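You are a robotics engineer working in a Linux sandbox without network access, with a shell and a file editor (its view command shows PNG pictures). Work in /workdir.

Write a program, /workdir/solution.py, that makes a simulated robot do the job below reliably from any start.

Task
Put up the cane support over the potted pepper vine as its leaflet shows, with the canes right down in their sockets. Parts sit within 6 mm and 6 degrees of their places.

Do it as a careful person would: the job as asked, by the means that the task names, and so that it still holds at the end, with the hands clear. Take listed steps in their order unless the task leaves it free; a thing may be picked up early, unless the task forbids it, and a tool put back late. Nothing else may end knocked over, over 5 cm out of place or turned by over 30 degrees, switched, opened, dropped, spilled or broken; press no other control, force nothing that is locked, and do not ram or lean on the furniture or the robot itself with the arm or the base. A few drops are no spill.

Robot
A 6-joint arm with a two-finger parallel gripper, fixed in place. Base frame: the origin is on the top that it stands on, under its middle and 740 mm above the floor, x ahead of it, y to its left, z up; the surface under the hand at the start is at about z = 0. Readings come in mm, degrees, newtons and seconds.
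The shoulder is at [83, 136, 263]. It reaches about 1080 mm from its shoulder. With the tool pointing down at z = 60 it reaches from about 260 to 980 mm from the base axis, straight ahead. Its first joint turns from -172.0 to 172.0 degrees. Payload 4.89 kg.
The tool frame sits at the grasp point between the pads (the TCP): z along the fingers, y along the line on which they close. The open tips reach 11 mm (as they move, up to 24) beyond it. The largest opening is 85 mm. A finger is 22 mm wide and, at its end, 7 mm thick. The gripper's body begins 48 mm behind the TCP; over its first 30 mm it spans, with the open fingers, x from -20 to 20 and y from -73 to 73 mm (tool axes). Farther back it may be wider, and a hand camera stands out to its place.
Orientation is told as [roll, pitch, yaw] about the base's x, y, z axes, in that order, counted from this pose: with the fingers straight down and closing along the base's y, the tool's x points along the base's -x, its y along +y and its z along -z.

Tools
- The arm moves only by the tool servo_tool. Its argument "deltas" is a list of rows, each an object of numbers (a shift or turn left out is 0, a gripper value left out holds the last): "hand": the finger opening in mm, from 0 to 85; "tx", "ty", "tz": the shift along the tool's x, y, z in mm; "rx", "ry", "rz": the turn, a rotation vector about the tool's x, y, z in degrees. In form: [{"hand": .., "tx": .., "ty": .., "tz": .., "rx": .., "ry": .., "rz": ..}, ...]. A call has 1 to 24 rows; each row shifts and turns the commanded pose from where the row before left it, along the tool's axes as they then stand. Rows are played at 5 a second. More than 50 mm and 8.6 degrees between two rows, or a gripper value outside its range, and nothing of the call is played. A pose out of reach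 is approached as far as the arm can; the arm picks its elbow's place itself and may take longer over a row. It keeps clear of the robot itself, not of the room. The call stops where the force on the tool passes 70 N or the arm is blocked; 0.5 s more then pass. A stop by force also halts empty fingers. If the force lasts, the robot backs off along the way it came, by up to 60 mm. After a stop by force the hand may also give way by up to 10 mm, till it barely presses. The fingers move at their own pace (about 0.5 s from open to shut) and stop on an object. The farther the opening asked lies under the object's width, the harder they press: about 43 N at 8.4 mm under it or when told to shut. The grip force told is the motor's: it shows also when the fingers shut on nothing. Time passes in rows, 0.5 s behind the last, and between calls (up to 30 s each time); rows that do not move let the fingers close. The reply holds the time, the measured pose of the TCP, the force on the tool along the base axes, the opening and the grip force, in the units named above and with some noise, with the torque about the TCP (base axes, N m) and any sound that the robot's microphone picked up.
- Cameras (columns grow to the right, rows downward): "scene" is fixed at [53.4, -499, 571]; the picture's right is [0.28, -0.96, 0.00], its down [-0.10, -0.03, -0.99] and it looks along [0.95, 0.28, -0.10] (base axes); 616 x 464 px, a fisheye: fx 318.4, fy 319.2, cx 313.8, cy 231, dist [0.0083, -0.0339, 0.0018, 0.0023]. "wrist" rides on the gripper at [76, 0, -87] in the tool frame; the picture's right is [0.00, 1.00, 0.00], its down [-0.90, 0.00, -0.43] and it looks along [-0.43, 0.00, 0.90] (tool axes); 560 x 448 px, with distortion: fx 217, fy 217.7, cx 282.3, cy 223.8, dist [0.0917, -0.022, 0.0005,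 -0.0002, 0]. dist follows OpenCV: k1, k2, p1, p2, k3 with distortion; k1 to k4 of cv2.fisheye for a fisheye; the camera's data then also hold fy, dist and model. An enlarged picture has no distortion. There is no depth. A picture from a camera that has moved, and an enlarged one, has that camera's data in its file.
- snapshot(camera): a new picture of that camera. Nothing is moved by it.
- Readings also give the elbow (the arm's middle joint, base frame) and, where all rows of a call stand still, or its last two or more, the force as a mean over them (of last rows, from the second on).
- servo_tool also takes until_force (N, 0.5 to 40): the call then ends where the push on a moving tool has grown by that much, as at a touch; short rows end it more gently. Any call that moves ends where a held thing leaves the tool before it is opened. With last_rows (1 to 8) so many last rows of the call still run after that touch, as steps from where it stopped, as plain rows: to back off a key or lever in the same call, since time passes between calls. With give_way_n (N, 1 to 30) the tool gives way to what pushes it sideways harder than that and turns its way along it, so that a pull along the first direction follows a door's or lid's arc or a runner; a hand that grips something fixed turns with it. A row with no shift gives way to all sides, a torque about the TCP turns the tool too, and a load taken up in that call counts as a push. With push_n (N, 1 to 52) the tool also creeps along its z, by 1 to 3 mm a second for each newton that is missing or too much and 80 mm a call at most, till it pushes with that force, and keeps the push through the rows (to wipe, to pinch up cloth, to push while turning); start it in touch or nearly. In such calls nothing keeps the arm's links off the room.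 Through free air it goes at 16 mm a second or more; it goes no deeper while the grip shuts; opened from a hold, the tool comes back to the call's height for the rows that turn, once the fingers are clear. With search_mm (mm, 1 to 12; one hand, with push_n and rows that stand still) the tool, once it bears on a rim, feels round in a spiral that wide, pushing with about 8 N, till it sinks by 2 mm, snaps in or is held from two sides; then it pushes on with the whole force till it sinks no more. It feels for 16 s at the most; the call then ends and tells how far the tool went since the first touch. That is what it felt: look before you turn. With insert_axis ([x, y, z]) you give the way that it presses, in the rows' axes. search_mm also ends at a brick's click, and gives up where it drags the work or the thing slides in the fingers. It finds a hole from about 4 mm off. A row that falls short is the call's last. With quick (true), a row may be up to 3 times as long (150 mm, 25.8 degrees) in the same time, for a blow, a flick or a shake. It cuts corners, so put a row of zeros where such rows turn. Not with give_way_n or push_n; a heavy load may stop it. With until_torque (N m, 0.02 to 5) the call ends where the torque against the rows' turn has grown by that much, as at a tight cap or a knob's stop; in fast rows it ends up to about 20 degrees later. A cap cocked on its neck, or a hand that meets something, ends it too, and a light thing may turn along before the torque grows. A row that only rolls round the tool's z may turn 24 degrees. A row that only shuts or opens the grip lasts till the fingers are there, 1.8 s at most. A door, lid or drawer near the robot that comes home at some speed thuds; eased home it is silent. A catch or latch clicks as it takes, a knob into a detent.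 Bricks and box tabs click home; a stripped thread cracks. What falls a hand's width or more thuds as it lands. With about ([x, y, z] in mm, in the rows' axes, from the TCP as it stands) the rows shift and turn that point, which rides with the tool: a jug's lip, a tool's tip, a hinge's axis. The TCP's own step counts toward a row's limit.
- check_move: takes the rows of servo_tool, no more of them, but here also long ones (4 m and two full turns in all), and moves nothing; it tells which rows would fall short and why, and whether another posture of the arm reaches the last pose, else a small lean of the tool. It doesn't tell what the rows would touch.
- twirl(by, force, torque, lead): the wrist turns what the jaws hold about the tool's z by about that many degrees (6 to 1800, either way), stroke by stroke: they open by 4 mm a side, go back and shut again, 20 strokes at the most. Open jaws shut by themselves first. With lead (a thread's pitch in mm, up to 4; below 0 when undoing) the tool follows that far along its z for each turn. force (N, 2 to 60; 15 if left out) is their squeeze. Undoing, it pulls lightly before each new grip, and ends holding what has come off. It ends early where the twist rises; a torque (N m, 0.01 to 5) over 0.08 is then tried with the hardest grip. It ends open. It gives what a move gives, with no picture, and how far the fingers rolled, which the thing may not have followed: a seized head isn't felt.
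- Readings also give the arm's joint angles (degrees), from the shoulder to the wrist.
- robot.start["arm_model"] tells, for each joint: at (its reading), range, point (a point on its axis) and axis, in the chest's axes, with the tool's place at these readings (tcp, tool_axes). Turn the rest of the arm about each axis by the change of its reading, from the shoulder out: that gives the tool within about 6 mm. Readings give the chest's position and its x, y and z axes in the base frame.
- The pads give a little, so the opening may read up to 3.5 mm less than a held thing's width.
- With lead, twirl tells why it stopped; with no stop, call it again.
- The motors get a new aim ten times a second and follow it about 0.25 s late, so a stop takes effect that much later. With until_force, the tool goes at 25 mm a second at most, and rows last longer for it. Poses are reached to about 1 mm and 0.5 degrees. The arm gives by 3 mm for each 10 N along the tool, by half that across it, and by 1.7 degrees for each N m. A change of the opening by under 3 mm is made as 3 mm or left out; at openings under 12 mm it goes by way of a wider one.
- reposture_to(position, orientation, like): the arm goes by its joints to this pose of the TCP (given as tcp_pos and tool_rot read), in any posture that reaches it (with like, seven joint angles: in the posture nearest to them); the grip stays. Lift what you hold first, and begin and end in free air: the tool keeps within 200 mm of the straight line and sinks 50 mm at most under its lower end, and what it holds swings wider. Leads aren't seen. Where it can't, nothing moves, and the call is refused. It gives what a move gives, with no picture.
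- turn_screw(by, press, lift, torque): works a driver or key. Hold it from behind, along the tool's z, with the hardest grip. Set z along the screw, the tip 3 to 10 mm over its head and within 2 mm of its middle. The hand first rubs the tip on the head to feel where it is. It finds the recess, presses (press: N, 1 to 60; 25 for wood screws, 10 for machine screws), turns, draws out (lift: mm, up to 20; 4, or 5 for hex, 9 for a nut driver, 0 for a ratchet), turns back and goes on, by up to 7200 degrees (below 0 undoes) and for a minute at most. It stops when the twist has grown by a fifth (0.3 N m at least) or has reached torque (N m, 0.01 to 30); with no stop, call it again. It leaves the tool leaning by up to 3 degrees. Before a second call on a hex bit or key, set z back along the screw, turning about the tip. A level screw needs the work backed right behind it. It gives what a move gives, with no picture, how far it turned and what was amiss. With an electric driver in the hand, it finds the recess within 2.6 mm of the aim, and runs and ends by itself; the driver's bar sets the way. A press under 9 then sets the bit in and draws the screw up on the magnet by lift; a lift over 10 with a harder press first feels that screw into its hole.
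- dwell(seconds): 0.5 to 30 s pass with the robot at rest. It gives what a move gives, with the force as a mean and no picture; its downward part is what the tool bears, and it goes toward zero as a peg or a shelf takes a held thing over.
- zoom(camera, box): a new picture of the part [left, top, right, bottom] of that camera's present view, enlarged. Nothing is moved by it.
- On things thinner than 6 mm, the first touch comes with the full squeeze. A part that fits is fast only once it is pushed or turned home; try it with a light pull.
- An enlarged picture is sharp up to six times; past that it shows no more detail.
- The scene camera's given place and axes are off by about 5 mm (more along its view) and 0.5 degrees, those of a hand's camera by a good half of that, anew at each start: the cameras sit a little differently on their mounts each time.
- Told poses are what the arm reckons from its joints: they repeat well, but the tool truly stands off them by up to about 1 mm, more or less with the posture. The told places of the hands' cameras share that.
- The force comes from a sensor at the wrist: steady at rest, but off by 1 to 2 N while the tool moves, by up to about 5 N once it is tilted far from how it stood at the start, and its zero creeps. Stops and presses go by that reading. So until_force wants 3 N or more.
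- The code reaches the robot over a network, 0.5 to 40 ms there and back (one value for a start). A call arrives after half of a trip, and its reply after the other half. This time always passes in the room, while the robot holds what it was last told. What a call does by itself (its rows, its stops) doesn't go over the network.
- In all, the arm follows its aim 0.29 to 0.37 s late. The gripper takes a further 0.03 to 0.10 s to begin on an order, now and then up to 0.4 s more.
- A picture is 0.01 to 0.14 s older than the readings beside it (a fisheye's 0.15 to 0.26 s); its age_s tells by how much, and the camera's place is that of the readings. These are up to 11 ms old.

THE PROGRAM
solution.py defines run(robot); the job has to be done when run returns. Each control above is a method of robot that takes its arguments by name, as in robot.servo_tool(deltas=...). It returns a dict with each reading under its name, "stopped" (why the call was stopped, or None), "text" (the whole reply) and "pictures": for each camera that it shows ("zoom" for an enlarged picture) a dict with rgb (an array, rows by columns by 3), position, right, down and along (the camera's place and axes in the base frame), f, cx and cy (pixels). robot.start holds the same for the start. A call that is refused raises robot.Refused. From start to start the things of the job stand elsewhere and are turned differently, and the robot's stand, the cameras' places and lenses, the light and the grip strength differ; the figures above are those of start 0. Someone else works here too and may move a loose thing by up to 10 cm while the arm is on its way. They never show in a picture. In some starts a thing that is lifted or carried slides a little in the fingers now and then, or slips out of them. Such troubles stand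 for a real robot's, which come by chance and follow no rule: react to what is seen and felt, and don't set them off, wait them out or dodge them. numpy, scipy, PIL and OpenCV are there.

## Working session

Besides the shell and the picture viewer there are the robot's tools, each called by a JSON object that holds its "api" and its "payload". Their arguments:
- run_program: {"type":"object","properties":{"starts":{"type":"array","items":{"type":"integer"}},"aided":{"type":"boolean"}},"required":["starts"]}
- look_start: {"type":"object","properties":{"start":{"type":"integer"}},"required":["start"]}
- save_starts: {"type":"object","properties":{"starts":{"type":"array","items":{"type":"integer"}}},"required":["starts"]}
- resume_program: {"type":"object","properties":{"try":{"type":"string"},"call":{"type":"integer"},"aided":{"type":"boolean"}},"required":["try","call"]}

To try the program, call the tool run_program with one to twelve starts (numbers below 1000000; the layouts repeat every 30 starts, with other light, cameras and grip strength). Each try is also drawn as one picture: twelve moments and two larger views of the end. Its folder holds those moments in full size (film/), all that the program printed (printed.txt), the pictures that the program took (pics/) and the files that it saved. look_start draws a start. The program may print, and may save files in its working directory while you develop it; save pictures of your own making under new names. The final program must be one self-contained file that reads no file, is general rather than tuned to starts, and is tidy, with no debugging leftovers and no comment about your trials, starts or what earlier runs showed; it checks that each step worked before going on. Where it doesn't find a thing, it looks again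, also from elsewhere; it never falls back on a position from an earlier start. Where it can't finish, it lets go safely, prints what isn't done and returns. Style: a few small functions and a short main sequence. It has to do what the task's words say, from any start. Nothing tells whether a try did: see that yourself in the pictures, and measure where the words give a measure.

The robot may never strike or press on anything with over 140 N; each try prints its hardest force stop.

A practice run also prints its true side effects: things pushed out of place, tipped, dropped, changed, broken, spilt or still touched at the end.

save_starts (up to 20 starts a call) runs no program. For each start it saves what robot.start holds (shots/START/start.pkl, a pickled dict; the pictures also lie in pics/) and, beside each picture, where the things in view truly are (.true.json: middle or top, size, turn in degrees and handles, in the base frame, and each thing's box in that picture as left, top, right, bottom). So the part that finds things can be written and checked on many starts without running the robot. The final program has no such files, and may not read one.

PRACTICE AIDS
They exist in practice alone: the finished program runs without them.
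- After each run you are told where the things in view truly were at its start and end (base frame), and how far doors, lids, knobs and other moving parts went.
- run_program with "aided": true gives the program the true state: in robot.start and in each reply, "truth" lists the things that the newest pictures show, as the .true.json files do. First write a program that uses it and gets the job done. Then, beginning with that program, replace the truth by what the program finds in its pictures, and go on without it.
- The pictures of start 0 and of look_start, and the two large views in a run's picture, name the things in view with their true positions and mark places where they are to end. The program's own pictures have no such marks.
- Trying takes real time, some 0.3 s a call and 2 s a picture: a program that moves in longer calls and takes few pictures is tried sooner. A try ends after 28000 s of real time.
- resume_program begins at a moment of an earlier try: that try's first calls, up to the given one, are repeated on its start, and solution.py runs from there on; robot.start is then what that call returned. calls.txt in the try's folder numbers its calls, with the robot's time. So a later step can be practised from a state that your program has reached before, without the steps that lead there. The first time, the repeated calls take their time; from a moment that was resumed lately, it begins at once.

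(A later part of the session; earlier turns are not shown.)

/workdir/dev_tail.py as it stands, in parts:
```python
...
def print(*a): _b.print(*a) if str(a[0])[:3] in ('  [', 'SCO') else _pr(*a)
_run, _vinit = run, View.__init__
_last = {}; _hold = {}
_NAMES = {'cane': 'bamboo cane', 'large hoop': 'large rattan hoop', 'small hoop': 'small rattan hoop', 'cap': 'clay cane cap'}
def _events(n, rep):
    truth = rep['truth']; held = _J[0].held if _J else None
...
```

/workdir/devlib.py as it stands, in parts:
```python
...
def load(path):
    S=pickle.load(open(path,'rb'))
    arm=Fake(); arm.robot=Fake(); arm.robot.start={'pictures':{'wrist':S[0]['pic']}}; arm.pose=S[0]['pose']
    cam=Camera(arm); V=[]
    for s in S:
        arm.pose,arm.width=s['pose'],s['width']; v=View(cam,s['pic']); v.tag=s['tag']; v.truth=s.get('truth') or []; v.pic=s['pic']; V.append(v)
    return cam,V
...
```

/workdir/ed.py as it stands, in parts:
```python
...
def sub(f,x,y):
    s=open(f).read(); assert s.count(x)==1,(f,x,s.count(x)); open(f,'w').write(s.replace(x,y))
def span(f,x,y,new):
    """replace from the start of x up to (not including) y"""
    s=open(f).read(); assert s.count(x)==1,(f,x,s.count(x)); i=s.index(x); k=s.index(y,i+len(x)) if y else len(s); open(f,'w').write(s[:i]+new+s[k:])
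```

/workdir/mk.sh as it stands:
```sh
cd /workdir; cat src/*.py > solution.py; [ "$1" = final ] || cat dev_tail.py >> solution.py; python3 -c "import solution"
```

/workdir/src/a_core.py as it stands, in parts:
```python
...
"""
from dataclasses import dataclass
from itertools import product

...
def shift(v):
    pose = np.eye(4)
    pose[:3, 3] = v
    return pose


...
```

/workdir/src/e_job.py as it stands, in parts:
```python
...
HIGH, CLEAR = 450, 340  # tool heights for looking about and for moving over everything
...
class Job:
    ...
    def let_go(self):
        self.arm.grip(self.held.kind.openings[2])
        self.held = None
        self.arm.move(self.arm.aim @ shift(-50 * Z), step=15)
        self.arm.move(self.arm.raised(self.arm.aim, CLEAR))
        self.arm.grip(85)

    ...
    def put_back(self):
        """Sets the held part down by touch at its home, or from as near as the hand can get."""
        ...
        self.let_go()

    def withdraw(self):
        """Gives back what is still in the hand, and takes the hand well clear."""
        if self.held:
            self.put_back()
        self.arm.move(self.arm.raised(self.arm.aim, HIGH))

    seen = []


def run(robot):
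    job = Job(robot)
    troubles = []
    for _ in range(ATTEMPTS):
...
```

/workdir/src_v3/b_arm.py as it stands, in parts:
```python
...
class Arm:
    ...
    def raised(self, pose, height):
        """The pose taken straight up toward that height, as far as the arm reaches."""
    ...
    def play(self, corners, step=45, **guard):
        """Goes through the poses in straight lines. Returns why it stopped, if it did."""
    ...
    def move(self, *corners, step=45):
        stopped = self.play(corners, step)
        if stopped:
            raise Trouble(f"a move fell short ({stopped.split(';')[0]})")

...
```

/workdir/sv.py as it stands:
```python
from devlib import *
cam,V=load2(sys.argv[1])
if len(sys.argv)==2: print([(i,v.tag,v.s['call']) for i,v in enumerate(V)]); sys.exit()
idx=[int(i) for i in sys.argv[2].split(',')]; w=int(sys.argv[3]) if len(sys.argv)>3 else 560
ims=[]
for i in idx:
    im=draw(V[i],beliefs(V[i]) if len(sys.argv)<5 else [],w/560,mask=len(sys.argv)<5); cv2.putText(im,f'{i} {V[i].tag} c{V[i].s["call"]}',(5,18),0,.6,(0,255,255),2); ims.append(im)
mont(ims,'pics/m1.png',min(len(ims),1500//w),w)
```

```bash
cd /workdir && cat dev_tail.py ed.py
```

```text
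# ======================= development hooks
import pickle as _pk, traceback as _tb, sys as _sys
_S = []; _L = []; _C = []; _SP = []
import builtins as _b
def _pr(*a): _b.print('  [%d]' % _SP[0].n, *a)
def print(*a): _b.print(*a) if str(a[0])[:3] in ('  [', 'SCO') else _pr(*a)
_run, _vinit = run, View.__init__
_last = {}; _hold = {}
_NAMES = {'cane': 'bamboo cane', 'large hoop': 'large rattan hoop', 'small hoop': 'small rattan hoop', 'cap': 'clay cane cap'}
def _events(n, rep):
    truth = rep['truth']; held = _J[0].held if _J else None
    _L.append((n, rep['t'], rep['tcp_pos'], rep['tool_rot'], rep['width'], rep['ft_force'], truth, held and held.kind.name))
    if held:
        tool = shift(rep['tcp_pos']) @ turn(Rotation.from_euler('xyz', rep['tool_rot'], degrees=True).as_rotvec(degrees=True)) @ DOWN
        c = [(apply(inv(tool), t['centre']), t) for t in truth if t['name'] == _NAMES[held.kind.name]]
        if c:
            p, t = min(c, key=lambda x: np.linalg.norm(x[0] - held.pose[:3, 3]))
            q = _hold.setdefault('p', p if np.linalg.norm(p - held.pose[:3, 3]) < 9 and 'hoop' in held.kind.name else held.pose[:3, 3])
            if np.linalg.norm(p - q) > 4.5 and rep['width'] < held.kind.openings[1] + 4: print('  [%d] INHAND' % n, held.kind.name, q.round(0), '->', p.round(0), 'z', t['centre'][2], 'tilt', t['tilt'], 'w', rep['width']); _hold['p'] = p
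    else: _hold.clear()
    for t in truth:
        if 'bamboo' in t['name']: continue
        c = np.array(t['centre']); o = _last.get(t['name'])
        h = held and _NAMES[held.kind.name] == t['name']
        if o is not None and np.linalg.norm(c - o[0]) > 5 and not h and not o[2]: print('  [%d] EVENT' % n, t['name'], o[0], '->', c, 'yaw', o[1], t['yaw'], 'tilt', t['tilt'])
        _last[t['name']] = (c, t['yaw'], bool(h))
def _score(truth):
    pot = [t for t in truth if t['name'] == 'pepper vine pot']
    if not pot: return print('SCORE no pot')
    c = np.array(pot[0]['centre']); out = []; ok = 0
    for t in truth:
        d = np.array(t['centre']) - c; r = np.hypot(*d[:2]); z = t['centre'][2]
        want = {'bamboo cane': (37.5, 142, 12), 'large rattan hoop': (0, 131, 0), 'small rattan hoop': (0, 190, 0), 'clay cane cap': (0, 244, 0)}.get(t['name'])
        if want:
            good = np.hypot(r - want[0], z - want[1]) < 5 and abs(t['tilt'] - want[2]) <= 5; ok += good
            if not good or 'hoop' in t['name']: out.append('%s r%.0f z%.0f t%.0f' % (t['name'][:6], r, z, t['tilt']))
    print('SCORE', ok, out)
class _Spy:
    def __init__(s, r): s._r = r; s.start = r.start; s.Refused = r.Refused; s.truth = None; s.n = 0
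    def __getattr__(s, k):
        f = getattr(s._r, k)
        def g(**kw):
            rep = f(**kw); s.n += 1
            if 'truth' in rep:
                s.truth = rep['truth']
                for t in s.truth:
                    if 'cap' not in t['name'] and t['tilt'] > 90: t['tilt'] = 180 - t['tilt']
            if 'truth' in rep and 't' in rep: _events(s.n, rep)
            st = rep.get('stopped') or rep.get('out of reach, approached as far as the arm can')
            if st and not ('until_force' in kw and 'as much as was asked' in str(st)): _pr('STOP', str(st)[:70], rep['tcp_pos'], rep['width'])
            if k == 'check_move' and 'would fall short' in rep: _pr('CHECK', str(rep['would fall short'])[-130:]) if len(_C) < 2 else 0; _C.append(1)
            return rep
        return g
def _init(self, camera, picture):
    _vinit(self, camera, picture)
    fr = _sys._getframe(2); tag = fr.f_code.co_name
    if tag.startswith('<'): tag = fr.f_back.f_code.co_name
    j = _J[0]
    _S.append(dict(tag=tag, pic=picture, pose=camera.arm.pose.copy(), width=camera.arm.width, truth=camera.arm.robot.truth, call=camera.arm.robot.n,
                   mount=camera.mount.copy(), white=camera.white, held=None if not j.held else (j.held.kind.name, j.held.pose.copy()),
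                   things=[(t.kind.name, t.pose.copy()) for t in j.things], fitted=[(STEPS[k][0].name, STEPS[k][1]) for k in j.fitted], grasp=j.grasp))
View.__init__ = _init
_J = []; _jinit = Job.__init__
def _ji(self, robot): _J.append(self); _jinit(self, robot)
Job.__init__ = _ji
_ig, _rv = Job.inspect_grip, Job.review
def _tr(name, near):
    c = [t for t in _SP[0].truth or [] if t['name'] == _NAMES[name]]
    return min(c, key=lambda t: np.linalg.norm(t['centre'] - near)) if c else None
def _ig2(self, views):
    _ig(self, views); p = self.arm.pose @ self.held.pose; t = _tr(self.held.kind.name, p[:3, 3])
    if t:
        e = (p[:3, 3] - t['centre']) @ self.arm.pose[:3, :3]; dt = angle_between(p[:3, 2], Z) - t['tilt']
        if np.linalg.norm(e) > 4.5 or abs(dt) > 3 or self.note < .4: _pr('GRIPFIT', self.held.kind.name, 'err', e.round(0), 'tilt err %.0f' % dt, 'match %.2f' % self.note)
def _rv2(self):
    del self.seen[:]; _rv(self)
    for step, p, score in self.seen:
        t = _tr(STEPS[step][0].name, p[:3, 3])
        if t:
            e = p[:3, 3] - t['centre']; tilt = angle_between(p[:3, 2], Z); _R.append((step, e, tilt, t['tilt'], score, t['centre'][2]))
            if step not in self.fitted and score > .3 or .3 < score < .55 or score > .3 and step > 2 and (np.linalg.norm(e) > 2.5 or abs(tilt - t['tilt']) > 2): _pr('REVIEW', step, 'err', e.round(0), 'tilt %.1f true %d' % (tilt, t['tilt']), 'z', t['centre'][2], 'match %.2f' % score)
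_R = []; Job.inspect_grip, Job.review = _ig2, _rv2
def run(robot):
    np.set_printoptions(precision=1, suppress=True)
    spy = _Spy(robot); _SP.append(spy)
    try: _run(spy)
    except Trouble as e: print('  [%d] TROUBLE' % spy.n, e)
    except Exception: print(_tb.format_exc()[-600:])
    if spy.truth: _score(spy.truth)
    _S.insert(0, dict(tag='start', pic=robot.start['pictures']['wrist'], pose=Arm(robot).pose, width=85, truth=robot.start.get('truth'), call=0))
    _pk.dump(_S, open('shots.pkl', 'wb')); _pk.dump(_L, open('log.pkl', 'wb')); _pk.dump(_R, open('rev.pkl', 'wb'))
_ex = Job.examine
def _ex2(self, hoop):
    old = hoop.pose
    try: _ex(self, hoop)
    finally:
        p = hoop.pose; t = _tr(hoop.kind.name, p[:3, 3])
        if t:
            e = p[:3, 3] - t['centre']; dt = angle_between(p[:3, 2], Z) - t['tilt']
            if np.linalg.norm(e) > 1.8 or abs(dt) > 2 or t['tilt'] > 1 or abs(t['centre'][2] - 16) > 1 or self.note[0] < .7 or self.note[1] < 2: _pr('EXAM', 'z', t['centre'][2], 'tilt', t['tilt'], 'rough', (old[:3, 3] - t['centre']).round(0), 'err', e.round(1), '%.1f' % dt, 'match %.2f views %d' % self.note)
Job.examine = _ex2
m,d,j,b,a='src/c_model.py','src/d_see.py','src/e_job.py','src/b_arm.py','src/a_core.py'
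def sub(f,x,y):
    s=open(f).read(); assert s.count(x)==1,(f,x,s.count(x)); open(f,'w').write(s.replace(x,y))
def span(f,x,y,new):
    """replace from the start of x up to (not including) y"""
    s=open(f).read(); assert s.count(x)==1,(f,x,s.count(x)); i=s.index(x); k=s.index(y,i+len(x)) if y else len(s); open(f,'w').write(s[:i]+new+s[k:])
```

```bash
cd /workdir && cat > e12.py <<'EOF'
from ed import *
span(j, '    def withdraw(self):', '    seen = []', '''    def withdraw(self):
        """Gives back what is still in the hand, and takes the hand well clear."""
        arm = self.arm
        if self.held:
            with suppress(NoRoom):
                self.put_back()
        if self.held:  # there is no way to its home, so it goes down by touch where it is
            arm.play([shift(-arm.aim[2, 3] * Z) @ arm.aim], 4, until_force=5)
            self.let_go()
        arm.move(arm.raised(arm.aim, HIGH))

''')
sub(a, 'from dataclasses import dataclass\n', 'from contextlib import suppress\nfrom dataclasses import dataclass\n')
EOF
python3 e12.py && sh mk.sh && cat exp6.py && cat exp4.py
```

```text
# drop the hoops over the pot, off its middle
import time as _time
ATTEMPTS = 10; _T0 = _time.time()
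_rng = np.random.default_rng(); _drops = {LARGE: 2, SMALL: 1}
_sd0, _play = Job.set_down, Arm.play
def _sd(self, seat, height):
    kind, arm = self.held.kind, self.arm
    if _drops.get(kind, 0) > 0 and height > 20:
        _drops[kind] -= 1
        off = (kind.solids[0][1][0] - 3.5 + _rng.uniform(0, 25)) * unit((arm.aim[:3, 3] - seat[:3, 3]) * [1, 1, 0])
        arm.move(shift(off) @ self.over(seat, 272 - seat[2, 3])); arm.grip(19); arm.settle(); arm.grip(0)
        raise Trouble('dropped at %.0f' % np.linalg.norm(off))
    _sd0(self, seat, height)
def _play2(self, corners, step=45, **guard):
    if _time.time() - _T0 > 1800: raise RuntimeError('time')
    return _play(self, corners, step, **guard)
Job.set_down, Arm.play = _sd, _play2

# drop the hoops at random points of the first part of their way; no canes
import time as _time
ATTEMPTS = 16; _T0 = _time.time()
_rng = np.random.default_rng(); _drops = {LARGE: 3, SMALL: 3}; _armed = []
_carry, _play = Job.carry, Arm.play
def _carry2(self, step):
    _armed[:] = [self.held.kind] if _drops.get(self.held.kind, 0) > 0 else []
    try: _carry(self, step)
    finally: _armed[:] = []
def _play2(self, corners, step=45, **guard):
    if _time.time() - _T0 > 900: raise RuntimeError('time')
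    if not _armed: return _play(self, corners, step, **guard)
    _drops[_armed.pop()] -= 1
    poses = [self.aim]
    for corner in corners: poses += between(poses[-1], corner, step, 8)[1:]
    rows = rows_along(poses)[:24]; pot = _J[0].pot.pose[:2, 3]
    ok = [k for k in range(len(rows)) if np.linalg.norm(poses[min(k + 2, len(rows))][:2, 3] - pot) > 150] or [0]
    k = int(_rng.choice(ok)); rows[k]['hand'] = 19.
    self.read(self.robot.servo_tool(deltas=rows[:k + 3])); self.settle(); self.grip(0)
    raise Trouble('dropped at %s' % poses[k][:3, 3].round(0))
Job.carry, Arm.play = _carry2, _play2
_sv = Job.survey
def _sv2(self): _sv(self); self.fitted = [0, 1, 2]
Job.survey = _sv2
Job.review = lambda self: None
def _sd(self, seat, height): _pr('WOULD SET', self.held.kind.name); self.put_back()
Job.set_down = _sd
Job.to_do = lambda self: [s for s in (3, 4) if s not in self.fitted]
_score = lambda t: None
_ev = _events
def _events(n, rep):
    global print
    p, print = print, lambda *a: p(*a) if 'EVENT' in a[0] and 'rest' in a[1] else None
    _ev(n, rep); print = p
```

{"api": "run_program", "payload": {"starts": [246,247,248,249,250,251,252,253,254,255,256,257], "aided": true}}

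```text
start 246: the program ran to its end; ended at 551 s after 367 calls; force stops 0; side effects: none; picture: runs/054_start246/film.png
truly, at the start (base frame, mm): pepper vine pot middle [507.0, -165.0, 84.0], turned -49.0 degrees; bamboo cane middle [246.0, 21.0, 120.0], turned -63.0 degrees; bamboo cane middle [304.0, 50.0, 120.0], turned -63.0 degrees; bamboo cane middle [362.0, 80.0, 120.0], turned -63.0 degrees; large rattan hoop middle [628.0, -357.0, 16.0], turned -77.0 degrees; small rattan hoop middle [598.0, 20.0, 16.0], turned -76.0 degrees; clay cane cap middle [300.0, -241.0, 17.0], turned 162.0 degrees; cane holder middle [304.0, 50.0, 23.0], turned -63.0 degrees; small hoop rest middle [598.0, 20.0, 6.0], turned -76.0 degrees
truly, at the end (base frame, mm): pepper vine pot middle [507.0, -165.0, 84.0], turned -49.0 degrees; bamboo cane middle [513.0, -202.0, 142.0], turned -140.0 degrees; bamboo cane middle [472.0, -153.0, 142.0], turned -117.0 degrees; bamboo cane middle [535.0, -141.0, 142.0], turned -88.0 degrees; large rattan hoop middle [507.0, -165.0, 131.0], turned -20.0 degrees; small rattan hoop middle [507.0, -165.0, 189.0], turned -94.0 degrees; clay cane cap middle [507.0, -165.0, 244.0], turned -172.0 degrees
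  [243] INHAND small hoop [ -0. -32.  31.] -> [ 0. -8. 84.] z 16.0 tilt 0 w 0.0
  [243] STOP stopped in row 5: the held thing left the tool; the commanded pose is  [573.2, 52.8, 90.6] 0.0
  [243] Trouble: a move fell short (stopped in row 5: the held thing left the tool).
  [367] The cane support is up.
SCORE 6 ['large  r0 z131 t3', 'small  r0 z189 t0']

start 247: the program ran to its end; ended at 497 s after 333 calls; force stops 0; side effects: none; picture: runs/054_start247/film.png
truly, at the start (base frame, mm): pepper vine pot middle [591.0, -101.0, 84.0], turned -49.0 degrees; bamboo cane middle [322.0, -35.0, 120.0], turned -30.0 degrees; bamboo cane middle [354.0, 21.0, 120.0], turned -30.0 degrees; bamboo cane middle [387.0, 77.0, 120.0], turned -30.0 degrees; large rattan hoop middle [688.0, -298.0, 16.0], turned -43.0 degrees; small rattan hoop middle [544.0, 81.0, 16.0], turned -63.0 degrees; clay cane cap middle [432.0, -185.0, 17.0], turned -55.0 degrees; cane holder middle [354.0, 21.0, 23.0], turned -30.0 degrees; small hoop rest middle [544.0, 81.0, 6.0], turned -63.0 degrees; large hoop rest middle [688.0, -298.0, 6.0], turned -43.0 degrees
truly, at the end (base frame, mm): pepper vine pot middle [632.0, -146.0, 84.0], turned -49.0 degrees; bamboo cane middle [597.0, -134.0, 142.0], turned -126.0 degrees; bamboo cane middle [659.0, -122.0, 142.0], turned 142.0 degrees; bamboo cane middle [639.0, -183.0, 142.0], turned -137.0 degrees; large rattan hoop middle [632.0, -146.0, 131.0], turned -17.0 degrees; small rattan hoop middle [632.0, -146.0, 189.0], turned -173.0 degrees; clay cane cap middle [632.0, -147.0, 244.0], turned -39.0 degrees
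  [19] EVENT pepper vine pot [ 591. -101.   84.] -> [ 632. -146.   84.] yaw -49.0 -49.0 tilt 0
  [29] Trouble: the pictures of the pot don't agree.
  [266] INHAND small hoop [-0. 33. 30.] -> [ 1. 30. 34.] z 321.0 tilt 5 w 9.2
  [333] The cane support is up.
SCORE 6 ['large  r0 z131 t2', 'small  r0 z189 t1']

start 248: the program ran to its end; ended at 459 s after 319 calls; force stops 0; side effects: none; picture: runs/054_start248/film.png
truly, at the start (base frame, mm): pepper vine pot middle [371.0, -359.0, 84.0], turned -174.0 degrees; bamboo cane middle [670.0, -383.0, 120.0], turned 173.0 degrees; bamboo cane middle [662.0, -448.0, 120.0], turned 173.0 degrees; bamboo cane middle [654.0, -512.0, 120.0], turned 173.0 degrees; large rattan hoop middle [154.0, -296.0, 16.0], turned 173.0 degrees; small rattan hoop middle [550.0, -486.0, 16.0], turned -165.0 degrees; clay cane cap middle [392.0, -198.0, 17.0], turned 29.0 degrees; small hoop rest middle [550.0, -486.0, 6.0], turned -165.0 degrees; cane holder middle [663.0, -448.0, 23.0], turned 173.0 degrees; large hoop rest middle [154.0, -296.0, 6.0], turned 173.0 degrees
truly, at the end (base frame, mm): pepper vine pot middle [371.0, -359.0, 84.0], turned -174.0 degrees; bamboo cane middle [402.0, -338.0, 142.0], turned -23.0 degrees; bamboo cane middle [338.0, -344.0, 142.0], turned 77.0 degrees; bamboo cane middle [375.0, -395.0, 142.0], turned 96.0 degrees; large rattan hoop middle [371.0, -359.0, 130.0], turned 141.0 degrees; small rattan hoop middle [372.0, -359.0, 188.0], turned -159.0 degrees; clay cane cap middle [372.0, -360.0, 244.0], turned 15.0 degrees
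  [319] The cane support is up.
SCORE 6 ['large  r0 z130 t0', 'small  r1 z188 t0']

start 249: the program ran to its end; ended at 492 s after 345 calls; force stops 0; side effects: none; picture: runs/054_start249/film.png
truly, at the start (base frame, mm): pepper vine pot middle [310.0, -483.0, 84.0], turned -100.0 degrees; bamboo cane middle [363.0, -193.0, 120.0], turned -86.0 degrees; bamboo cane middle [427.0, -188.0, 120.0], turned -86.0 degrees; bamboo cane middle [492.0, -184.0, 120.0], turned -86.0 degrees; large rattan hoop middle [340.0, -688.0, 16.0], turned -86.0 degrees; small rattan hoop middle [351.0, -301.0, 16.0], turned -108.0 degrees; clay cane cap middle [561.0, -439.0, 17.0], turned 52.0 degrees; large hoop rest middle [340.0, -688.0, 6.0], turned -86.0 degrees; pepper vine support leaflet middle [580.0, -741.0, 133.0], turned -87.0 degrees; small hoop rest middle [351.0, -301.0, 6.0], turned -108.0 degrees
truly, at the end (base frame, mm): pepper vine pot middle [242.0, -427.0, 84.0], turned -100.0 degrees; bamboo cane middle [229.0, -392.0, 142.0], turned -164.0 degrees; bamboo cane middle [218.0, -455.0, 142.0], turned 168.0 degrees; bamboo cane middle [279.0, -433.0, 142.0], turned -102.0 degrees; large rattan hoop middle [242.0, -427.0, 131.0], turned -26.0 degrees; small rattan hoop middle [242.0, -427.0, 189.0], turned -90.0 degrees; clay cane cap middle [242.0, -426.0, 244.0], turned 22.0 degrees
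  [19] EVENT pepper vine pot [ 310. -483.   84.] -> [ 251. -434.   84.] yaw -100.0 -100.0 tilt 0
  [20] EVENT pepper vine pot [ 251. -434.   84.] -> [ 242. -427.   84.] yaw -100.0 -100.0 tilt 0
  [29] Trouble: the pictures of the pot don't agree.
  [345] The cane support is up.
SCORE 6 ['large  r0 z131 t0', 'small  r0 z189 t2']

start 250: the program ran to its end; ended at 625 s after 421 calls; force stops 0; side effects: none; picture: runs/054_start250/film.png
truly, at the start (base frame, mm): pepper vine pot middle [466.0, -284.0, 84.0], turned 180.0 degrees; bamboo cane middle [759.0, -203.0, 120.0], turned -171.0 degrees; bamboo cane middle [769.0, -267.0, 120.0], turned -171.0 degrees; bamboo cane middle [779.0, -331.0, 120.0], turned -171.0 degrees; large rattan hoop middle [285.0, -223.0, 16.0], turned -146.0 degrees; small rattan hoop middle [586.0, -444.0, 16.0], turned 158.0 degrees; clay cane cap middle [542.0, -119.0, 17.0], turned -86.0 degrees; large hoop rest middle [285.0, -223.0, 6.0], turned -146.0 degrees
truly, at the end (base frame, mm): pepper vine pot middle [466.0, -284.0, 84.0], turned 180.0 degrees; bamboo cane middle [434.0, -265.0, 142.0], turned 70.0 degrees; bamboo cane middle [498.0, -266.0, 142.0], turned -37.0 degrees; bamboo cane middle [466.0, -321.0, 142.0], turned 83.0 degrees; large rattan hoop middle [466.0, -284.0, 130.0], turned -86.0 degrees; small rattan hoop middle [466.0, -284.0, 189.0], turned 132.0 degrees; clay cane cap middle [465.0, -285.0, 244.0], turned -114.0 degrees
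  [276] REVIEW 4 err [-0. -1.  0.] tilt 4.9 true 5 z 193.0 match 0.70
  [276] REVIEW 3 err [ 0. -1.  1.] tilt 4.2 true 5 z 132.0 match 0.66
  [276] Trouble: the large hoop isn't seen in its place.
  [304] REVIEW 4 err [ 0. -1.  0.] tilt 4.9 true 5 z 193.0 match 0.71
  [304] REVIEW 3 err [ 0. -1.  0.] tilt 4.4 true 5 z 132.0 match 0.67
  [341] REVIEW 4 err [ 1. -1.  1.] tilt 6.6 true 7 z 188.0 match 0.73
  [392] INHAND cap [ 0. -0.  6.] -> [-0. -0. 14.] z 69.0 tilt 1 w 53.5
  [421] The cane support is up.
SCORE 6 ['large  r0 z130 t2', 'small  r0 z189 t3']

start 251: the program ran to its end; ended at 577 s after 368 calls; force stops 0; side effects: none; picture: runs/054_start251/film.png
truly, at the start (base frame, mm): pepper vine pot middle [360.0, -474.0, 84.0], turned -89.0 degrees; bamboo cane middle [159.0, -263.0, 120.0], turned -99.0 degrees; bamboo cane middle [223.0, -274.0, 120.0], turned -99.0 degrees; bamboo cane middle [287.0, -284.0, 120.0], turned -99.0 degrees; large rattan hoop middle [268.0, -698.0, 16.0], turned -123.0 degrees; small rattan hoop middle [425.0, -326.0, 16.0], turned -92.0 degrees; clay cane cap middle [190.0, -567.0, 17.0], turned -84.0 degrees; small hoop rest middle [425.0, -326.0, 6.0], turned -92.0 degrees; cane holder middle [223.0, -273.0, 23.0], turned -99.0 degrees
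truly, at the end (base frame, mm): pepper vine pot middle [360.0, -474.0, 84.0], turned -89.0 degrees; bamboo cane middle [342.0, -507.0, 142.0], turned -175.0 degrees; bamboo cane middle [341.0, -443.0, 142.0], turned -156.0 degrees; bamboo cane middle [397.0, -474.0, 142.0], turned 85.0 degrees; large rattan hoop middle [360.0, -474.0, 131.0], turned -54.0 degrees; small rattan hoop middle [360.0, -474.0, 189.0], turned -79.0 degrees; clay cane cap middle [361.0, -475.0, 244.0], turned -68.0 degrees
  [242] INHAND small hoop [ 0. 32. 31.] -> [ -0. -11.  78.] z 16.0 tilt 2 w 0.0
  [242] STOP stopped in row 5: the held thing left the tool; the commanded pose is  [419.9, -284.6, 92.1] 0.0
  [242] Trouble: a move fell short (stopped in row 5: the held thing left the tool).
  [285] EXAM z 16.0 tilt 19 rough [-0.  1. -2.] err [ 0.5 -0.3  0.4] 0.0 match 0.97 views 4
  [368] The cane support is up.
SCORE 6 ['large  r0 z131 t1', 'small  r0 z189 t1']

start 252: the program ran to its end; ended at 464 s after 313 calls; force stops 0; side effects: none; picture: runs/054_start252/film.png
truly, at the start (base frame, mm): pepper vine pot middle [475.0, -335.0, 84.0], turned 176.0 degrees; bamboo cane middle [749.0, -316.0, 120.0], turned -159.0 degrees; bamboo cane middle [772.0, -376.0, 120.0], turned -159.0 degrees; bamboo cane middle [795.0, -437.0, 120.0], turned -159.0 degrees; large rattan hoop middle [265.0, -282.0, 16.0], turned -172.0 degrees; small rattan hoop middle [622.0, -513.0, 16.0], turned -174.0 degrees; clay cane cap middle [559.0, -127.0, 17.0], turned -97.0 degrees; pepper vine support leaflet middle [189.0, -577.0, 133.0], turned 178.0 degrees; large hoop rest middle [265.0, -282.0, 6.0], turned -172.0 degrees; small hoop rest middle [622.0, -513.0,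 6.0], turned -174.0 degrees
truly, at the end (base frame, mm): pepper vine pot middle [475.0, -335.0, 84.0], turned 176.0 degrees; bamboo cane middle [508.0, -319.0, 142.0], turned -26.0 degrees; bamboo cane middle [444.0, -315.0, 142.0], turned 94.0 degrees; bamboo cane middle [472.0, -372.0, 142.0], turned 96.0 degrees; large rattan hoop middle [475.0, -336.0, 131.0], turned 137.0 degrees; small rattan hoop middle [475.0, -336.0, 189.0], turned 128.0 degrees; clay cane cap middle [476.0, -336.0, 244.0], turned -122.0 degrees
  [313] The cane support is up.
SCORE 6 ['large  r1 z131 t1', 'small  r1 z189 t0']

start 253: the program ran to its end; ended at 798 s after 529 calls; force stops 0; side effects: none; picture: runs/054_start253/film.png
truly, at the start (base frame, mm): pepper vine pot middle [461.0, -271.0, 84.0], turned -175.0 degrees; bamboo cane middle [746.0, -320.0, 120.0], turned 173.0 degrees; bamboo cane middle [738.0, -384.0, 120.0], turned 173.0 degrees; bamboo cane middle [730.0, -449.0, 120.0], turned 173.0 degrees; large rattan hoop middle [248.0, -248.0, 16.0], turned -172.0 degrees; small rattan hoop middle [630.0, -348.0, 16.0], turned 170.0 degrees; clay cane cap middle [550.0, -511.0, 17.0], turned 177.0 degrees
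truly, at the end (base frame, mm): pepper vine pot middle [549.0, -249.0, 84.0], turned -173.0 degrees; bamboo cane middle [578.0, -227.0, 142.0], turned -17.0 degrees; bamboo cane middle [515.0, -235.0, 142.0], turned 80.0 degrees; bamboo cane middle [553.0, -286.0, 142.0], turned 103.0 degrees; large rattan hoop middle [549.0, -249.0, 130.0], turned 159.0 degrees; small rattan hoop middle [549.0, -249.0, 188.0], turned 168.0 degrees; clay cane cap middle [549.0, -250.0, 244.0], turned -162.0 degrees
  [19] EVENT pepper vine pot [ 461. -271.   84.] -> [ 527. -254.   84.] yaw -175.0 -173.0 tilt 0
  [20] EVENT pepper vine pot [ 527. -254.   84.] -> [ 549. -249.   84.] yaw -173.0 -173.0 tilt 0
  [29] Trouble: the pictures of the pot don't agree.
  [261] INHAND small hoop [ -0. -32.  31.] -> [-1. -1. 83.] z 16.0 tilt 0 w 0.0
  [261] STOP stopped in row 5: the held thing left the tool; the commanded pose is  [592.6, -363.3, 92.0] 0.0
  [261] Trouble: a move fell short (stopped in row 5: the held thing left the tool).
  [312] INHAND small hoop [-0. 32. 31.] -> [-2. 23. 41.] z 63.0 tilt 22 w 8.4
  [323] GRIPFIT small hoop err [-0.  1.  5.] tilt err 0 match 0.97
  [343] REVIEW 4 err [0. 0. 0.] tilt 4.2 true 5 z 189.0 match 0.64
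  [343] Trouble: the small hoop isn't seen in its place.
  [370] REVIEW 4 err [0. 0. 0.] tilt 4.4 true 5 z 189.0 match 0.64
  [406] REVIEW 4 err [1. 0. 1.] tilt 4.1 true 4 z 188.0 match 0.64
  [406] Trouble: the small hoop isn't seen in its place.
  [474] REVIEW 4 err [1. 0. 0.] tilt 4.2 true 4 z 188.0 match 0.76
  [474] Trouble: the small hoop isn't seen in its place.
  [501] REVIEW 4 err [1. 0. 0.] tilt 4.2 true 4 z 188.0 match 0.75
  [501] Trouble: there is no room for the hand.
  [529] The cane support is up.
SCORE 6 ['large  r0 z130 t2', 'small  r0 z188 t4']

start 254: the program ran to its end; ended at 476 s after 325 calls; force stops 0; side effects: none; picture: runs/054_start254/film.png
truly, at the start (base frame, mm): pepper vine pot middle [372.0, -347.0, 84.0], turned -178.0 degrees; bamboo cane middle [646.0, -183.0, 120.0], turned -167.0 degrees; bamboo cane middle [661.0, -246.0, 120.0], turned -167.0 degrees; bamboo cane middle [676.0, -309.0, 120.0], turned -167.0 degrees; large rattan hoop middle [175.0, -331.0, 16.0], turned 168.0 degrees; small rattan hoop middle [529.0, -430.0, 16.0], turned 174.0 degrees; clay cane cap middle [315.0, -161.0, 17.0], turned 7.0 degrees; cane holder middle [662.0, -246.0, 23.0], turned -167.0 degrees; small hoop rest middle [529.0, -430.0, 6.0], turned 174.0 degrees
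truly, at the end (base frame, mm): pepper vine pot middle [372.0, -347.0, 84.0], turned -178.0 degrees; bamboo cane middle [374.0, -384.0, 142.0], turned 81.0 degrees; bamboo cane middle [340.0, -330.0, 142.0], turned 95.0 degrees; bamboo cane middle [404.0, -327.0, 142.0], turned -21.0 degrees; large rattan hoop middle [372.0, -347.0, 131.0], turned -167.0 degrees; small rattan hoop middle [372.0, -347.0, 189.0], turned 147.0 degrees; clay cane cap middle [373.0, -347.0, 244.0], turned 0.0 degrees
  [325] The cane support is up.
SCORE 6 ['large  r0 z131 t1', 'small  r0 z189 t1']

start 255: the program ran to its end; ended at 481 s after 312 calls; force stops 0; side effects: none; picture: runs/054_start255/film.png
truly, at the start (base frame, mm): pepper vine pot middle [470.0, -285.0, 84.0], turned -180.0 degrees; bamboo cane middle [794.0, -130.0, 120.0], turned 168.0 degrees; bamboo cane middle [781.0, -194.0, 120.0], turned 168.0 degrees; bamboo cane middle [767.0, -257.0, 120.0], turned 168.0 degrees; large rattan hoop middle [258.0, -293.0, 16.0], turned 146.0 degrees; small rattan hoop middle [656.0, -329.0, 16.0], turned -148.0 degrees; clay cane cap middle [512.0, -68.0, 17.0], turned 87.0 degrees; large hoop rest middle [258.0, -293.0, 6.0], turned 146.0 degrees; small hoop rest middle [656.0, -329.0, 6.0], turned -148.0 degrees
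truly, at the end (base frame, mm): pepper vine pot middle [470.0, -285.0, 84.0], turned -180.0 degrees; bamboo cane middle [470.0, -322.0, 142.0], turned 58.0 degrees; bamboo cane middle [438.0, -267.0, 142.0], turned 54.0 degrees; bamboo cane middle [502.0, -267.0, 142.0], turned -52.0 degrees; large rattan hoop middle [470.0, -285.0, 130.0], turned 153.0 degrees; small rattan hoop middle [470.0, -285.0, 189.0], turned -179.0 degrees; clay cane cap middle [471.0, -285.0, 244.0], turned 61.0 degrees
  [250] INHAND small hoop [ 0. 31. 30.] -> [ 1. 29. 35.] z 208.0 tilt 1 w 9.2
  [312] The cane support is up.
SCORE 6 ['large  r0 z130 t1', 'small  r0 z189 t3']

start 256: the program ran to its end; ended at 675 s after 437 calls; force stops 0; side effects: none; picture: runs/054_start256/film.png
truly, at the start (base frame, mm): pepper vine pot middle [412.0, -308.0, 84.0], turned 178.0 degrees; bamboo cane middle [680.0, -150.0, 120.0], turned -162.0 degrees; bamboo cane middle [700.0, -211.0, 120.0], turned -162.0 degrees; bamboo cane middle [719.0, -273.0, 120.0], turned -162.0 degrees; large rattan hoop middle [224.0, -393.0, 16.0], turned 166.0 degrees; small rattan hoop middle [603.0, -420.0, 16.0], turned 169.0 degrees; clay cane cap middle [403.0, -462.0, 17.0], turned 8.0 degrees; cane holder middle [700.0, -211.0, 23.0], turned -162.0 degrees
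truly, at the end (base frame, mm): pepper vine pot middle [412.0, -308.0, 84.0], turned 178.0 degrees; bamboo cane middle [411.0, -345.0, 142.0], turned 98.0 degrees; bamboo cane middle [445.0, -290.0, 142.0], turned -25.0 degrees; bamboo cane middle [381.0, -289.0, 142.0], turned 96.0 degrees; large rattan hoop middle [412.0, -309.0, 131.0], turned 157.0 degrees; small rattan hoop middle [412.0, -308.0, 189.0], turned 144.0 degrees; clay cane cap middle [412.0, -308.0, 244.0], turned 21.0 degrees
  [193] INHAND large hoop [  0. -44.  37.] -> [ -0. -18.  90.] z 16.0 tilt 0 w 0.0
  [193] STOP stopped in row 5: the held thing left the tool; the commanded pose is  [276.1, -406.5, 92.3] 0.0
  [193] Trouble: a move fell short (stopped in row 5: the held thing left the tool).
  [308] INHAND small hoop [  0. -32.  31.] -> [-1. -8. 84.] z 16.0 tilt 0 w 0.0
  [308] STOP stopped in row 5: the held thing left the tool; the commanded pose is  [643.2, -424.6, 90.4] 0.0
  [308] Trouble: a move fell short (stopped in row 5: the held thing left the tool).
  [437] The cane support is up.
SCORE 6 ['large  r1 z131 t1', 'small  r0 z189 t0']

start 257: the program ran to its end; ended at 481 s after 324 calls; force stops 0; side effects: none; picture: runs/054_start257/film.png
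truly, at the start (base frame, mm): pepper vine pot middle [473.0, -300.0, 84.0], turned -178.0 degrees; bamboo cane middle [690.0, -157.0, 120.0], turned -179.0 degrees; bamboo cane middle [691.0, -222.0, 120.0], turned -179.0 degrees; bamboo cane middle [691.0, -287.0, 120.0], turned -179.0 degrees; large rattan hoop middle [271.0, -250.0, 16.0], turned 175.0 degrees; small rattan hoop middle [568.0, -456.0, 16.0], turned -173.0 degrees; clay cane cap middle [544.0, -117.0, 17.0], turned 128.0 degrees; cane holder middle [691.0, -222.0, 23.0], turned -179.0 degrees
truly, at the end (base frame, mm): pepper vine pot middle [473.0, -300.0, 84.0], turned -178.0 degrees; bamboo cane middle [474.0, -337.0, 142.0], turned 76.0 degrees; bamboo cane middle [440.0, -283.0, 142.0], turned 75.0 degrees; bamboo cane middle [504.0, -280.0, 142.0], turned -28.0 degrees; large rattan hoop middle [473.0, -301.0, 131.0], turned 169.0 degrees; small rattan hoop middle [473.0, -300.0, 190.0], turned 155.0 degrees; clay cane cap middle [473.0, -300.0, 244.0], turned 106.0 degrees
  [324] The cane support is up.
SCORE 6 ['large  r1 z131 t3', 'small  r0 z190 t1']
```

```bash
cd /workdir && cat lg.py; cat sv2.py; python3 - <<'EOF'
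import pickle, numpy as np
for run, name, rng in (('054_start253','small rattan hoop',(320,505)),):
    L = pickle.load(open(f'runs/{run}/log.pkl','rb'))
    last=None
    for n,t,p,r,w,f,truth,held in L:
        if rng[0]<=n<=rng[1]:
            h=[x for x in truth if x['name']==name]
            if h:
                h=h[0]; key=(tuple(h['centre']),h['tilt'],round(w))
                if key!=last: print(n,np.round(p,1),np.round(r,1),w,np.round(f,1),h['centre'],h['tilt'],h['yaw'],held)
                last=key
EOF
```

```text
import pickle,glob,sys,numpy as np
from scipy.spatial.transform import Rotation as R
L=pickle.load(open(glob.glob(f'runs/{sys.argv[1]}*')[0]+'/log.pkl','rb'))
name=sys.argv[2]; a,b=int(sys.argv[3]),int(sys.argv[4])
D=np.diag([-1,1,-1])
for n,t,p,r,w,f,tr,h in L:
    if a<=n<=b:
        M=R.from_euler('xyz',r,degrees=True).as_matrix()@D
        c=[x for x in tr if name in x['name'] and 'rest' not in x['name'] and 'holder' not in x['name']]
        c=sorted(c,key=lambda x:np.linalg.norm(np.array(x['centre'])-p))[:1]
        print(n,t,np.round(p).astype(int),'lean %.0f'%np.degrees(np.arccos(-M[2,2])),'w',w,'F',np.round(f,1),[(np.round((np.array(x['centre'])-p)@M,1).tolist(),x['centre'][2],x['tilt']) for x in c])
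# like sv.py, but loads only the asked pictures (by call number range)
from devlib import *
S=pickle.load(open(glob.glob(f'/workdir/runs/{sys.argv[1]}*')[0]+'/shots.pkl','rb'))
a,b=int(sys.argv[2]),int(sys.argv[3]); w=int(sys.argv[4]) if len(sys.argv)>4 else 500
ims=[]
for i,s in enumerate(S):
    if a<=s['call']<=b:
        im=s['pic']['rgb'][...,::-1].copy(); im=cv2.resize(im,(560,448)); cv2.putText(im,f'{i} {s["tag"]} c{s["call"]}',(5,18),0,.6,(0,255,255),2); ims.append(im)
mont(ims,'pics/m1.png',min(len(ims),1500//w),w)
321 [ 512.5 -276.6  289. ] [ 49.4   3.1 -47.1] 8.4 [ 2.  -0.1  1. ] [546.0, -248.0, 280.0] 0 167.0 small hoop
324 [ 510.  -278.1  290.9] [ 49.2   2.7 -47.1] 8.4 [2.3 0.8 0.2] [544.0, -250.0, 281.0] 0 167.0 small hoop
325 [ 510.2 -278.9  221.9] [ 49.2   2.7 -47.1] 8.4 [2.  0.  0.8] [544.0, -250.0, 212.0] 0 167.0 small hoop
327 [ 511.8 -277.5  201. ] [ 49.4   2.7 -47.1] 8.4 [2.9 1.4 2.3] [546.0, -249.0, 192.0] 1 167.0 small hoop
328 [ 510.8 -277.8  201. ] [ 49.4   2.7 -47.1] 17.1 [1.8 0.2 1.2] [548.0, -249.0, 189.0] 5 167.0 small hoop
331 [ 484.2 -305.5  339.7] [ 49.3   2.7 -47.1] 85.2 [2.4 0.8 1. ] [548.0, -249.0, 189.0] 5 167.0 None
373 [ 534.6 -160.8  340. ] [  38.3    3.8 -173.6] 19.2 [1.  0.2 3.1] [548.0, -249.0, 189.0] 5 167.0 None
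381 [ 542.6 -202.4  203.2] [  38.4    3.8 -173.7] 8.7 [ 0.7 -0.3  4.7] [548.0, -249.0, 187.0] 2 167.0 None
383 [ 542.6 -202.4  203. ] [  38.4    3.8 -173.7] 8.7 [ 0.3 -0.2  4.4] [548.0, -249.0, 186.0] 2 168.0 None
384 [ 542.4 -201.8  217.2] [  38.2    3.8 -173.7] 8.4 [1.8 0.  2.2] [548.0, -248.0, 198.0] 6 168.0 small hoop
387 [ 545.9 -200.   220.4] [  42.4    2.4 -173.4] 8.4 [0.5 0.7 2.5] [551.0, -247.0, 205.0] 2 168.0 small hoop
388 [ 545.7 -200.   220.1] [  42.4    2.3 -173.5] 8.4 [0.7 0.6 2.4] [551.0, -247.0, 204.0] 2 168.0 small hoop
390 [ 544.9 -200.3  206.3] [  43.1    2.3 -173.5] 8.4 [ 0.6 -0.6  4.7] [550.0, -248.0, 191.0] 1 168.0 small hoop
391 [ 544.7 -199.4  205.2] [  42.6    2.2 -173.5] 17.1 [1.1 0.4 3.5] [549.0, -249.0, 188.0] 4 169.0 small hoop
394 [ 539.3 -166.   339.8] [  42.7    2.3 -173.5] 85.2 [1.2 0.4 2.7] [549.0, -249.0, 188.0] 4 169.0 None
444 [ 551.3 -509.6   23.3] [  0.   20.  105.4] 58.3 [1.  0.  1.9] [549.0, -249.0, 188.0] 4 169.0 None
459 [ 548.8 -248.6  249.7] [1.000e-01 2.010e+01 1.263e+02] 79.7 [0.8 0.  1.8] [549.0, -249.0, 188.0] 4 168.0 cap
462 [ 537.8 -234.1  339.9] [1.000e-01 2.010e+01 1.263e+02] 85.2 [ 1.1 -0.2  1. ] [549.0, -249.0, 188.0] 4 168.0 None
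```

View /workdir/runs/054_start253/film.png

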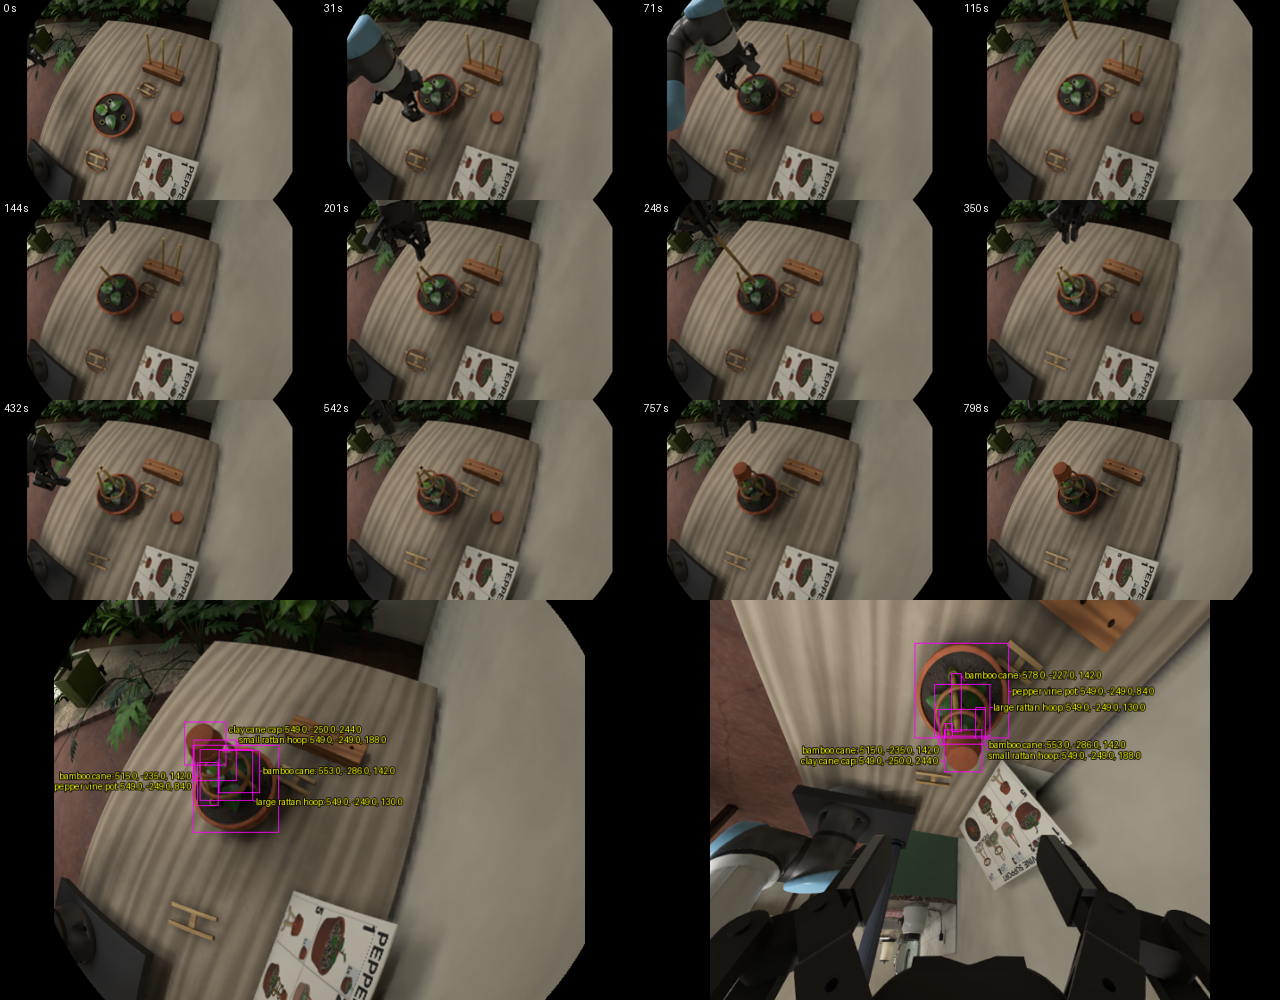

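```bash
cd /workdir && cat > t27.py <<'EOF'
import pickle, numpy as np, glob, sys
from scipy.spatial.transform import Rotation as R
D=np.diag([-1,1,-1])
rows={'large':[], 'small':[]}
for d in sorted(glob.glob('runs/0*')):
    k=int(d.split('/')[1][:3])
    if k<int(sys.argv[1]) or k in (49,52,53): continue
    try: L=pickle.load(open(d+'/log.pkl','rb'))
    except Exception: continue
    for i in range(2,len(L)-3):
        n,t,p,r,w,f,tr,h=L[i]
        if h and 'hoop' in h and w<12 and L[i+1][4]>14 and p[2]>120:
            name=h.split()[0]
            g=lambda tr,nm:[x for x in tr if x['name']==nm]
            a=g(tr,name+' rattan hoop'); b=g(L[i+3][6],name+' rattan hoop'); pot=g(tr,'pepper vine pot')
            if not(a and b and pot): continue
            a,b,pot=a[0],b[0],pot[0]
            off=np.array(a['centre'][:2])-pot['centre'][:2]
            u=np.array(p[:2])-pot['centre'][:2]; u/=np.linalg.norm(u)
            rows[name].append((d[5:],n,a['centre'][2],a['tilt'],off@u,off@[-u[1],u[0]],np.round(np.array(f)-L[i-1][5],1),b['centre'][2],b['tilt']))
for name in rows:
    print(name,len(rows[name]))
    A=np.array([[r[2],r[3],r[4],r[5],r[7],r[8],r[6][2]] for r in rows[name]])
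    for z in np.unique(A[:,0]):
        s=A[A[:,0]==z]; print(' z',z,'n',len(s),'tilt before',s[:,1].astype(int).tolist(),'after',s[:,5].astype(int).tolist(),'z after %.1f'%s[:,4].mean(),'dF %.1f'%s[:,6].mean())
    for r in rows[name]:
        if r[8]>=3: print('   ',r[0],r[1],'z',r[2],'t',r[3],'off %.1f %.1f'%r[4:6],r[6],'->',r[7],r[8])
EOF
python3 t27.py 44
```

```text
large 32
 z 130.0 n 10 tilt before [0, 1, 2, 1, 1, 1, 0, 1, 1, 0] after [0, 1, 2, 1, 1, 1, 0, 1, 1, 0] z after 130.0 dF 1.8
 z 131.0 n 13 tilt before [1, 1, 1, 1, 1, 2, 3, 1, 0, 1, 1, 1, 1] after [1, 1, 1, 2, 1, 2, 3, 2, 0, 2, 0, 1, 1] z after 130.9 dF 1.2
 z 132.0 n 3 tilt before [4, 1, 1] after [2, 1, 2] z after 131.0 dF 1.5
 z 133.0 n 5 tilt before [1, 1, 1, 2, 1] after [1, 2, 3, 4, 2] z after 131.8 dF 1.0
 z 134.0 n 1 tilt before [1] after [4] z after 132.0 dF 0.9
    051_start233 205 z 134.0 t 1 off 1.4 1.7 [-1.1 -0.1  0.9] -> 132.0 4
    051_start237 201 z 131.0 t 3 off 0.0 0.0 [1.  1.  0.9] -> 131.0 3
    051_start239 199 z 133.0 t 1 off 0.9 -0.4 [ 0.8 -0.2  0.9] -> 132.0 3
    054_start250 197 z 133.0 t 2 off 1.1 -1.9 [-0.7 -0.2  0.7] -> 132.0 4
small 32
 z 188.0 n 6 tilt before [0, 1, 1, 0, 1, 0] after [1, 0, 1, 1, 0, 1] z after 188.5 dF 0.7
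 z 189.0 n 13 tilt before [1, 1, 1, 1, 1, 1, 1, 2, 1, 0, 1, 1, 0] after [1, 1, 2, 1, 2, 1, 1, 2, 1, 0, 1, 3, 1] z after 189.2 dF 0.8
 z 190.0 n 6 tilt before [1, 0, 1, 0, 1, 1] after [1, 3, 1, 2, 3, 1] z after 189.2 dF 0.6
 z 191.0 n 4 tilt before [2, 2, 1, 1] after [0, 1, 0, 4] z after 188.8 dF 1.4
 z 192.0 n 2 tilt before [2, 1] after [2, 5] z after 188.5 dF 1.3
 z 198.0 n 1 tilt before [1] after [5] z after 193.0 dF -0.5
    050_start229 243 z 190.0 t 0 off 0.9 0.4 [-1.1 -2.7  0.6] -> 189.0 3
    054_start250 258 z 198.0 t 1 off 2.5 -1.9 [ 0.6 -0.7 -0.5] -> 193.0 5
    054_start250 361 z 190.0 t 1 off 1.9 -1.1 [-1.9  0.8  0.8] -> 189.0 3
    054_start253 327 z 192.0 t 1 off 2.4 -1.8 [1.3 1.5 1.4] -> 189.0 5
    054_start253 390 z 191.0 t 1 off 0.9 -1.1 [-0.3 -1.5  2.2] -> 188.0 4
    054_start255 252 z 189.0 t 1 off -0.3 -1.4 [0.8 0.5 1. ] -> 189.0 3
```

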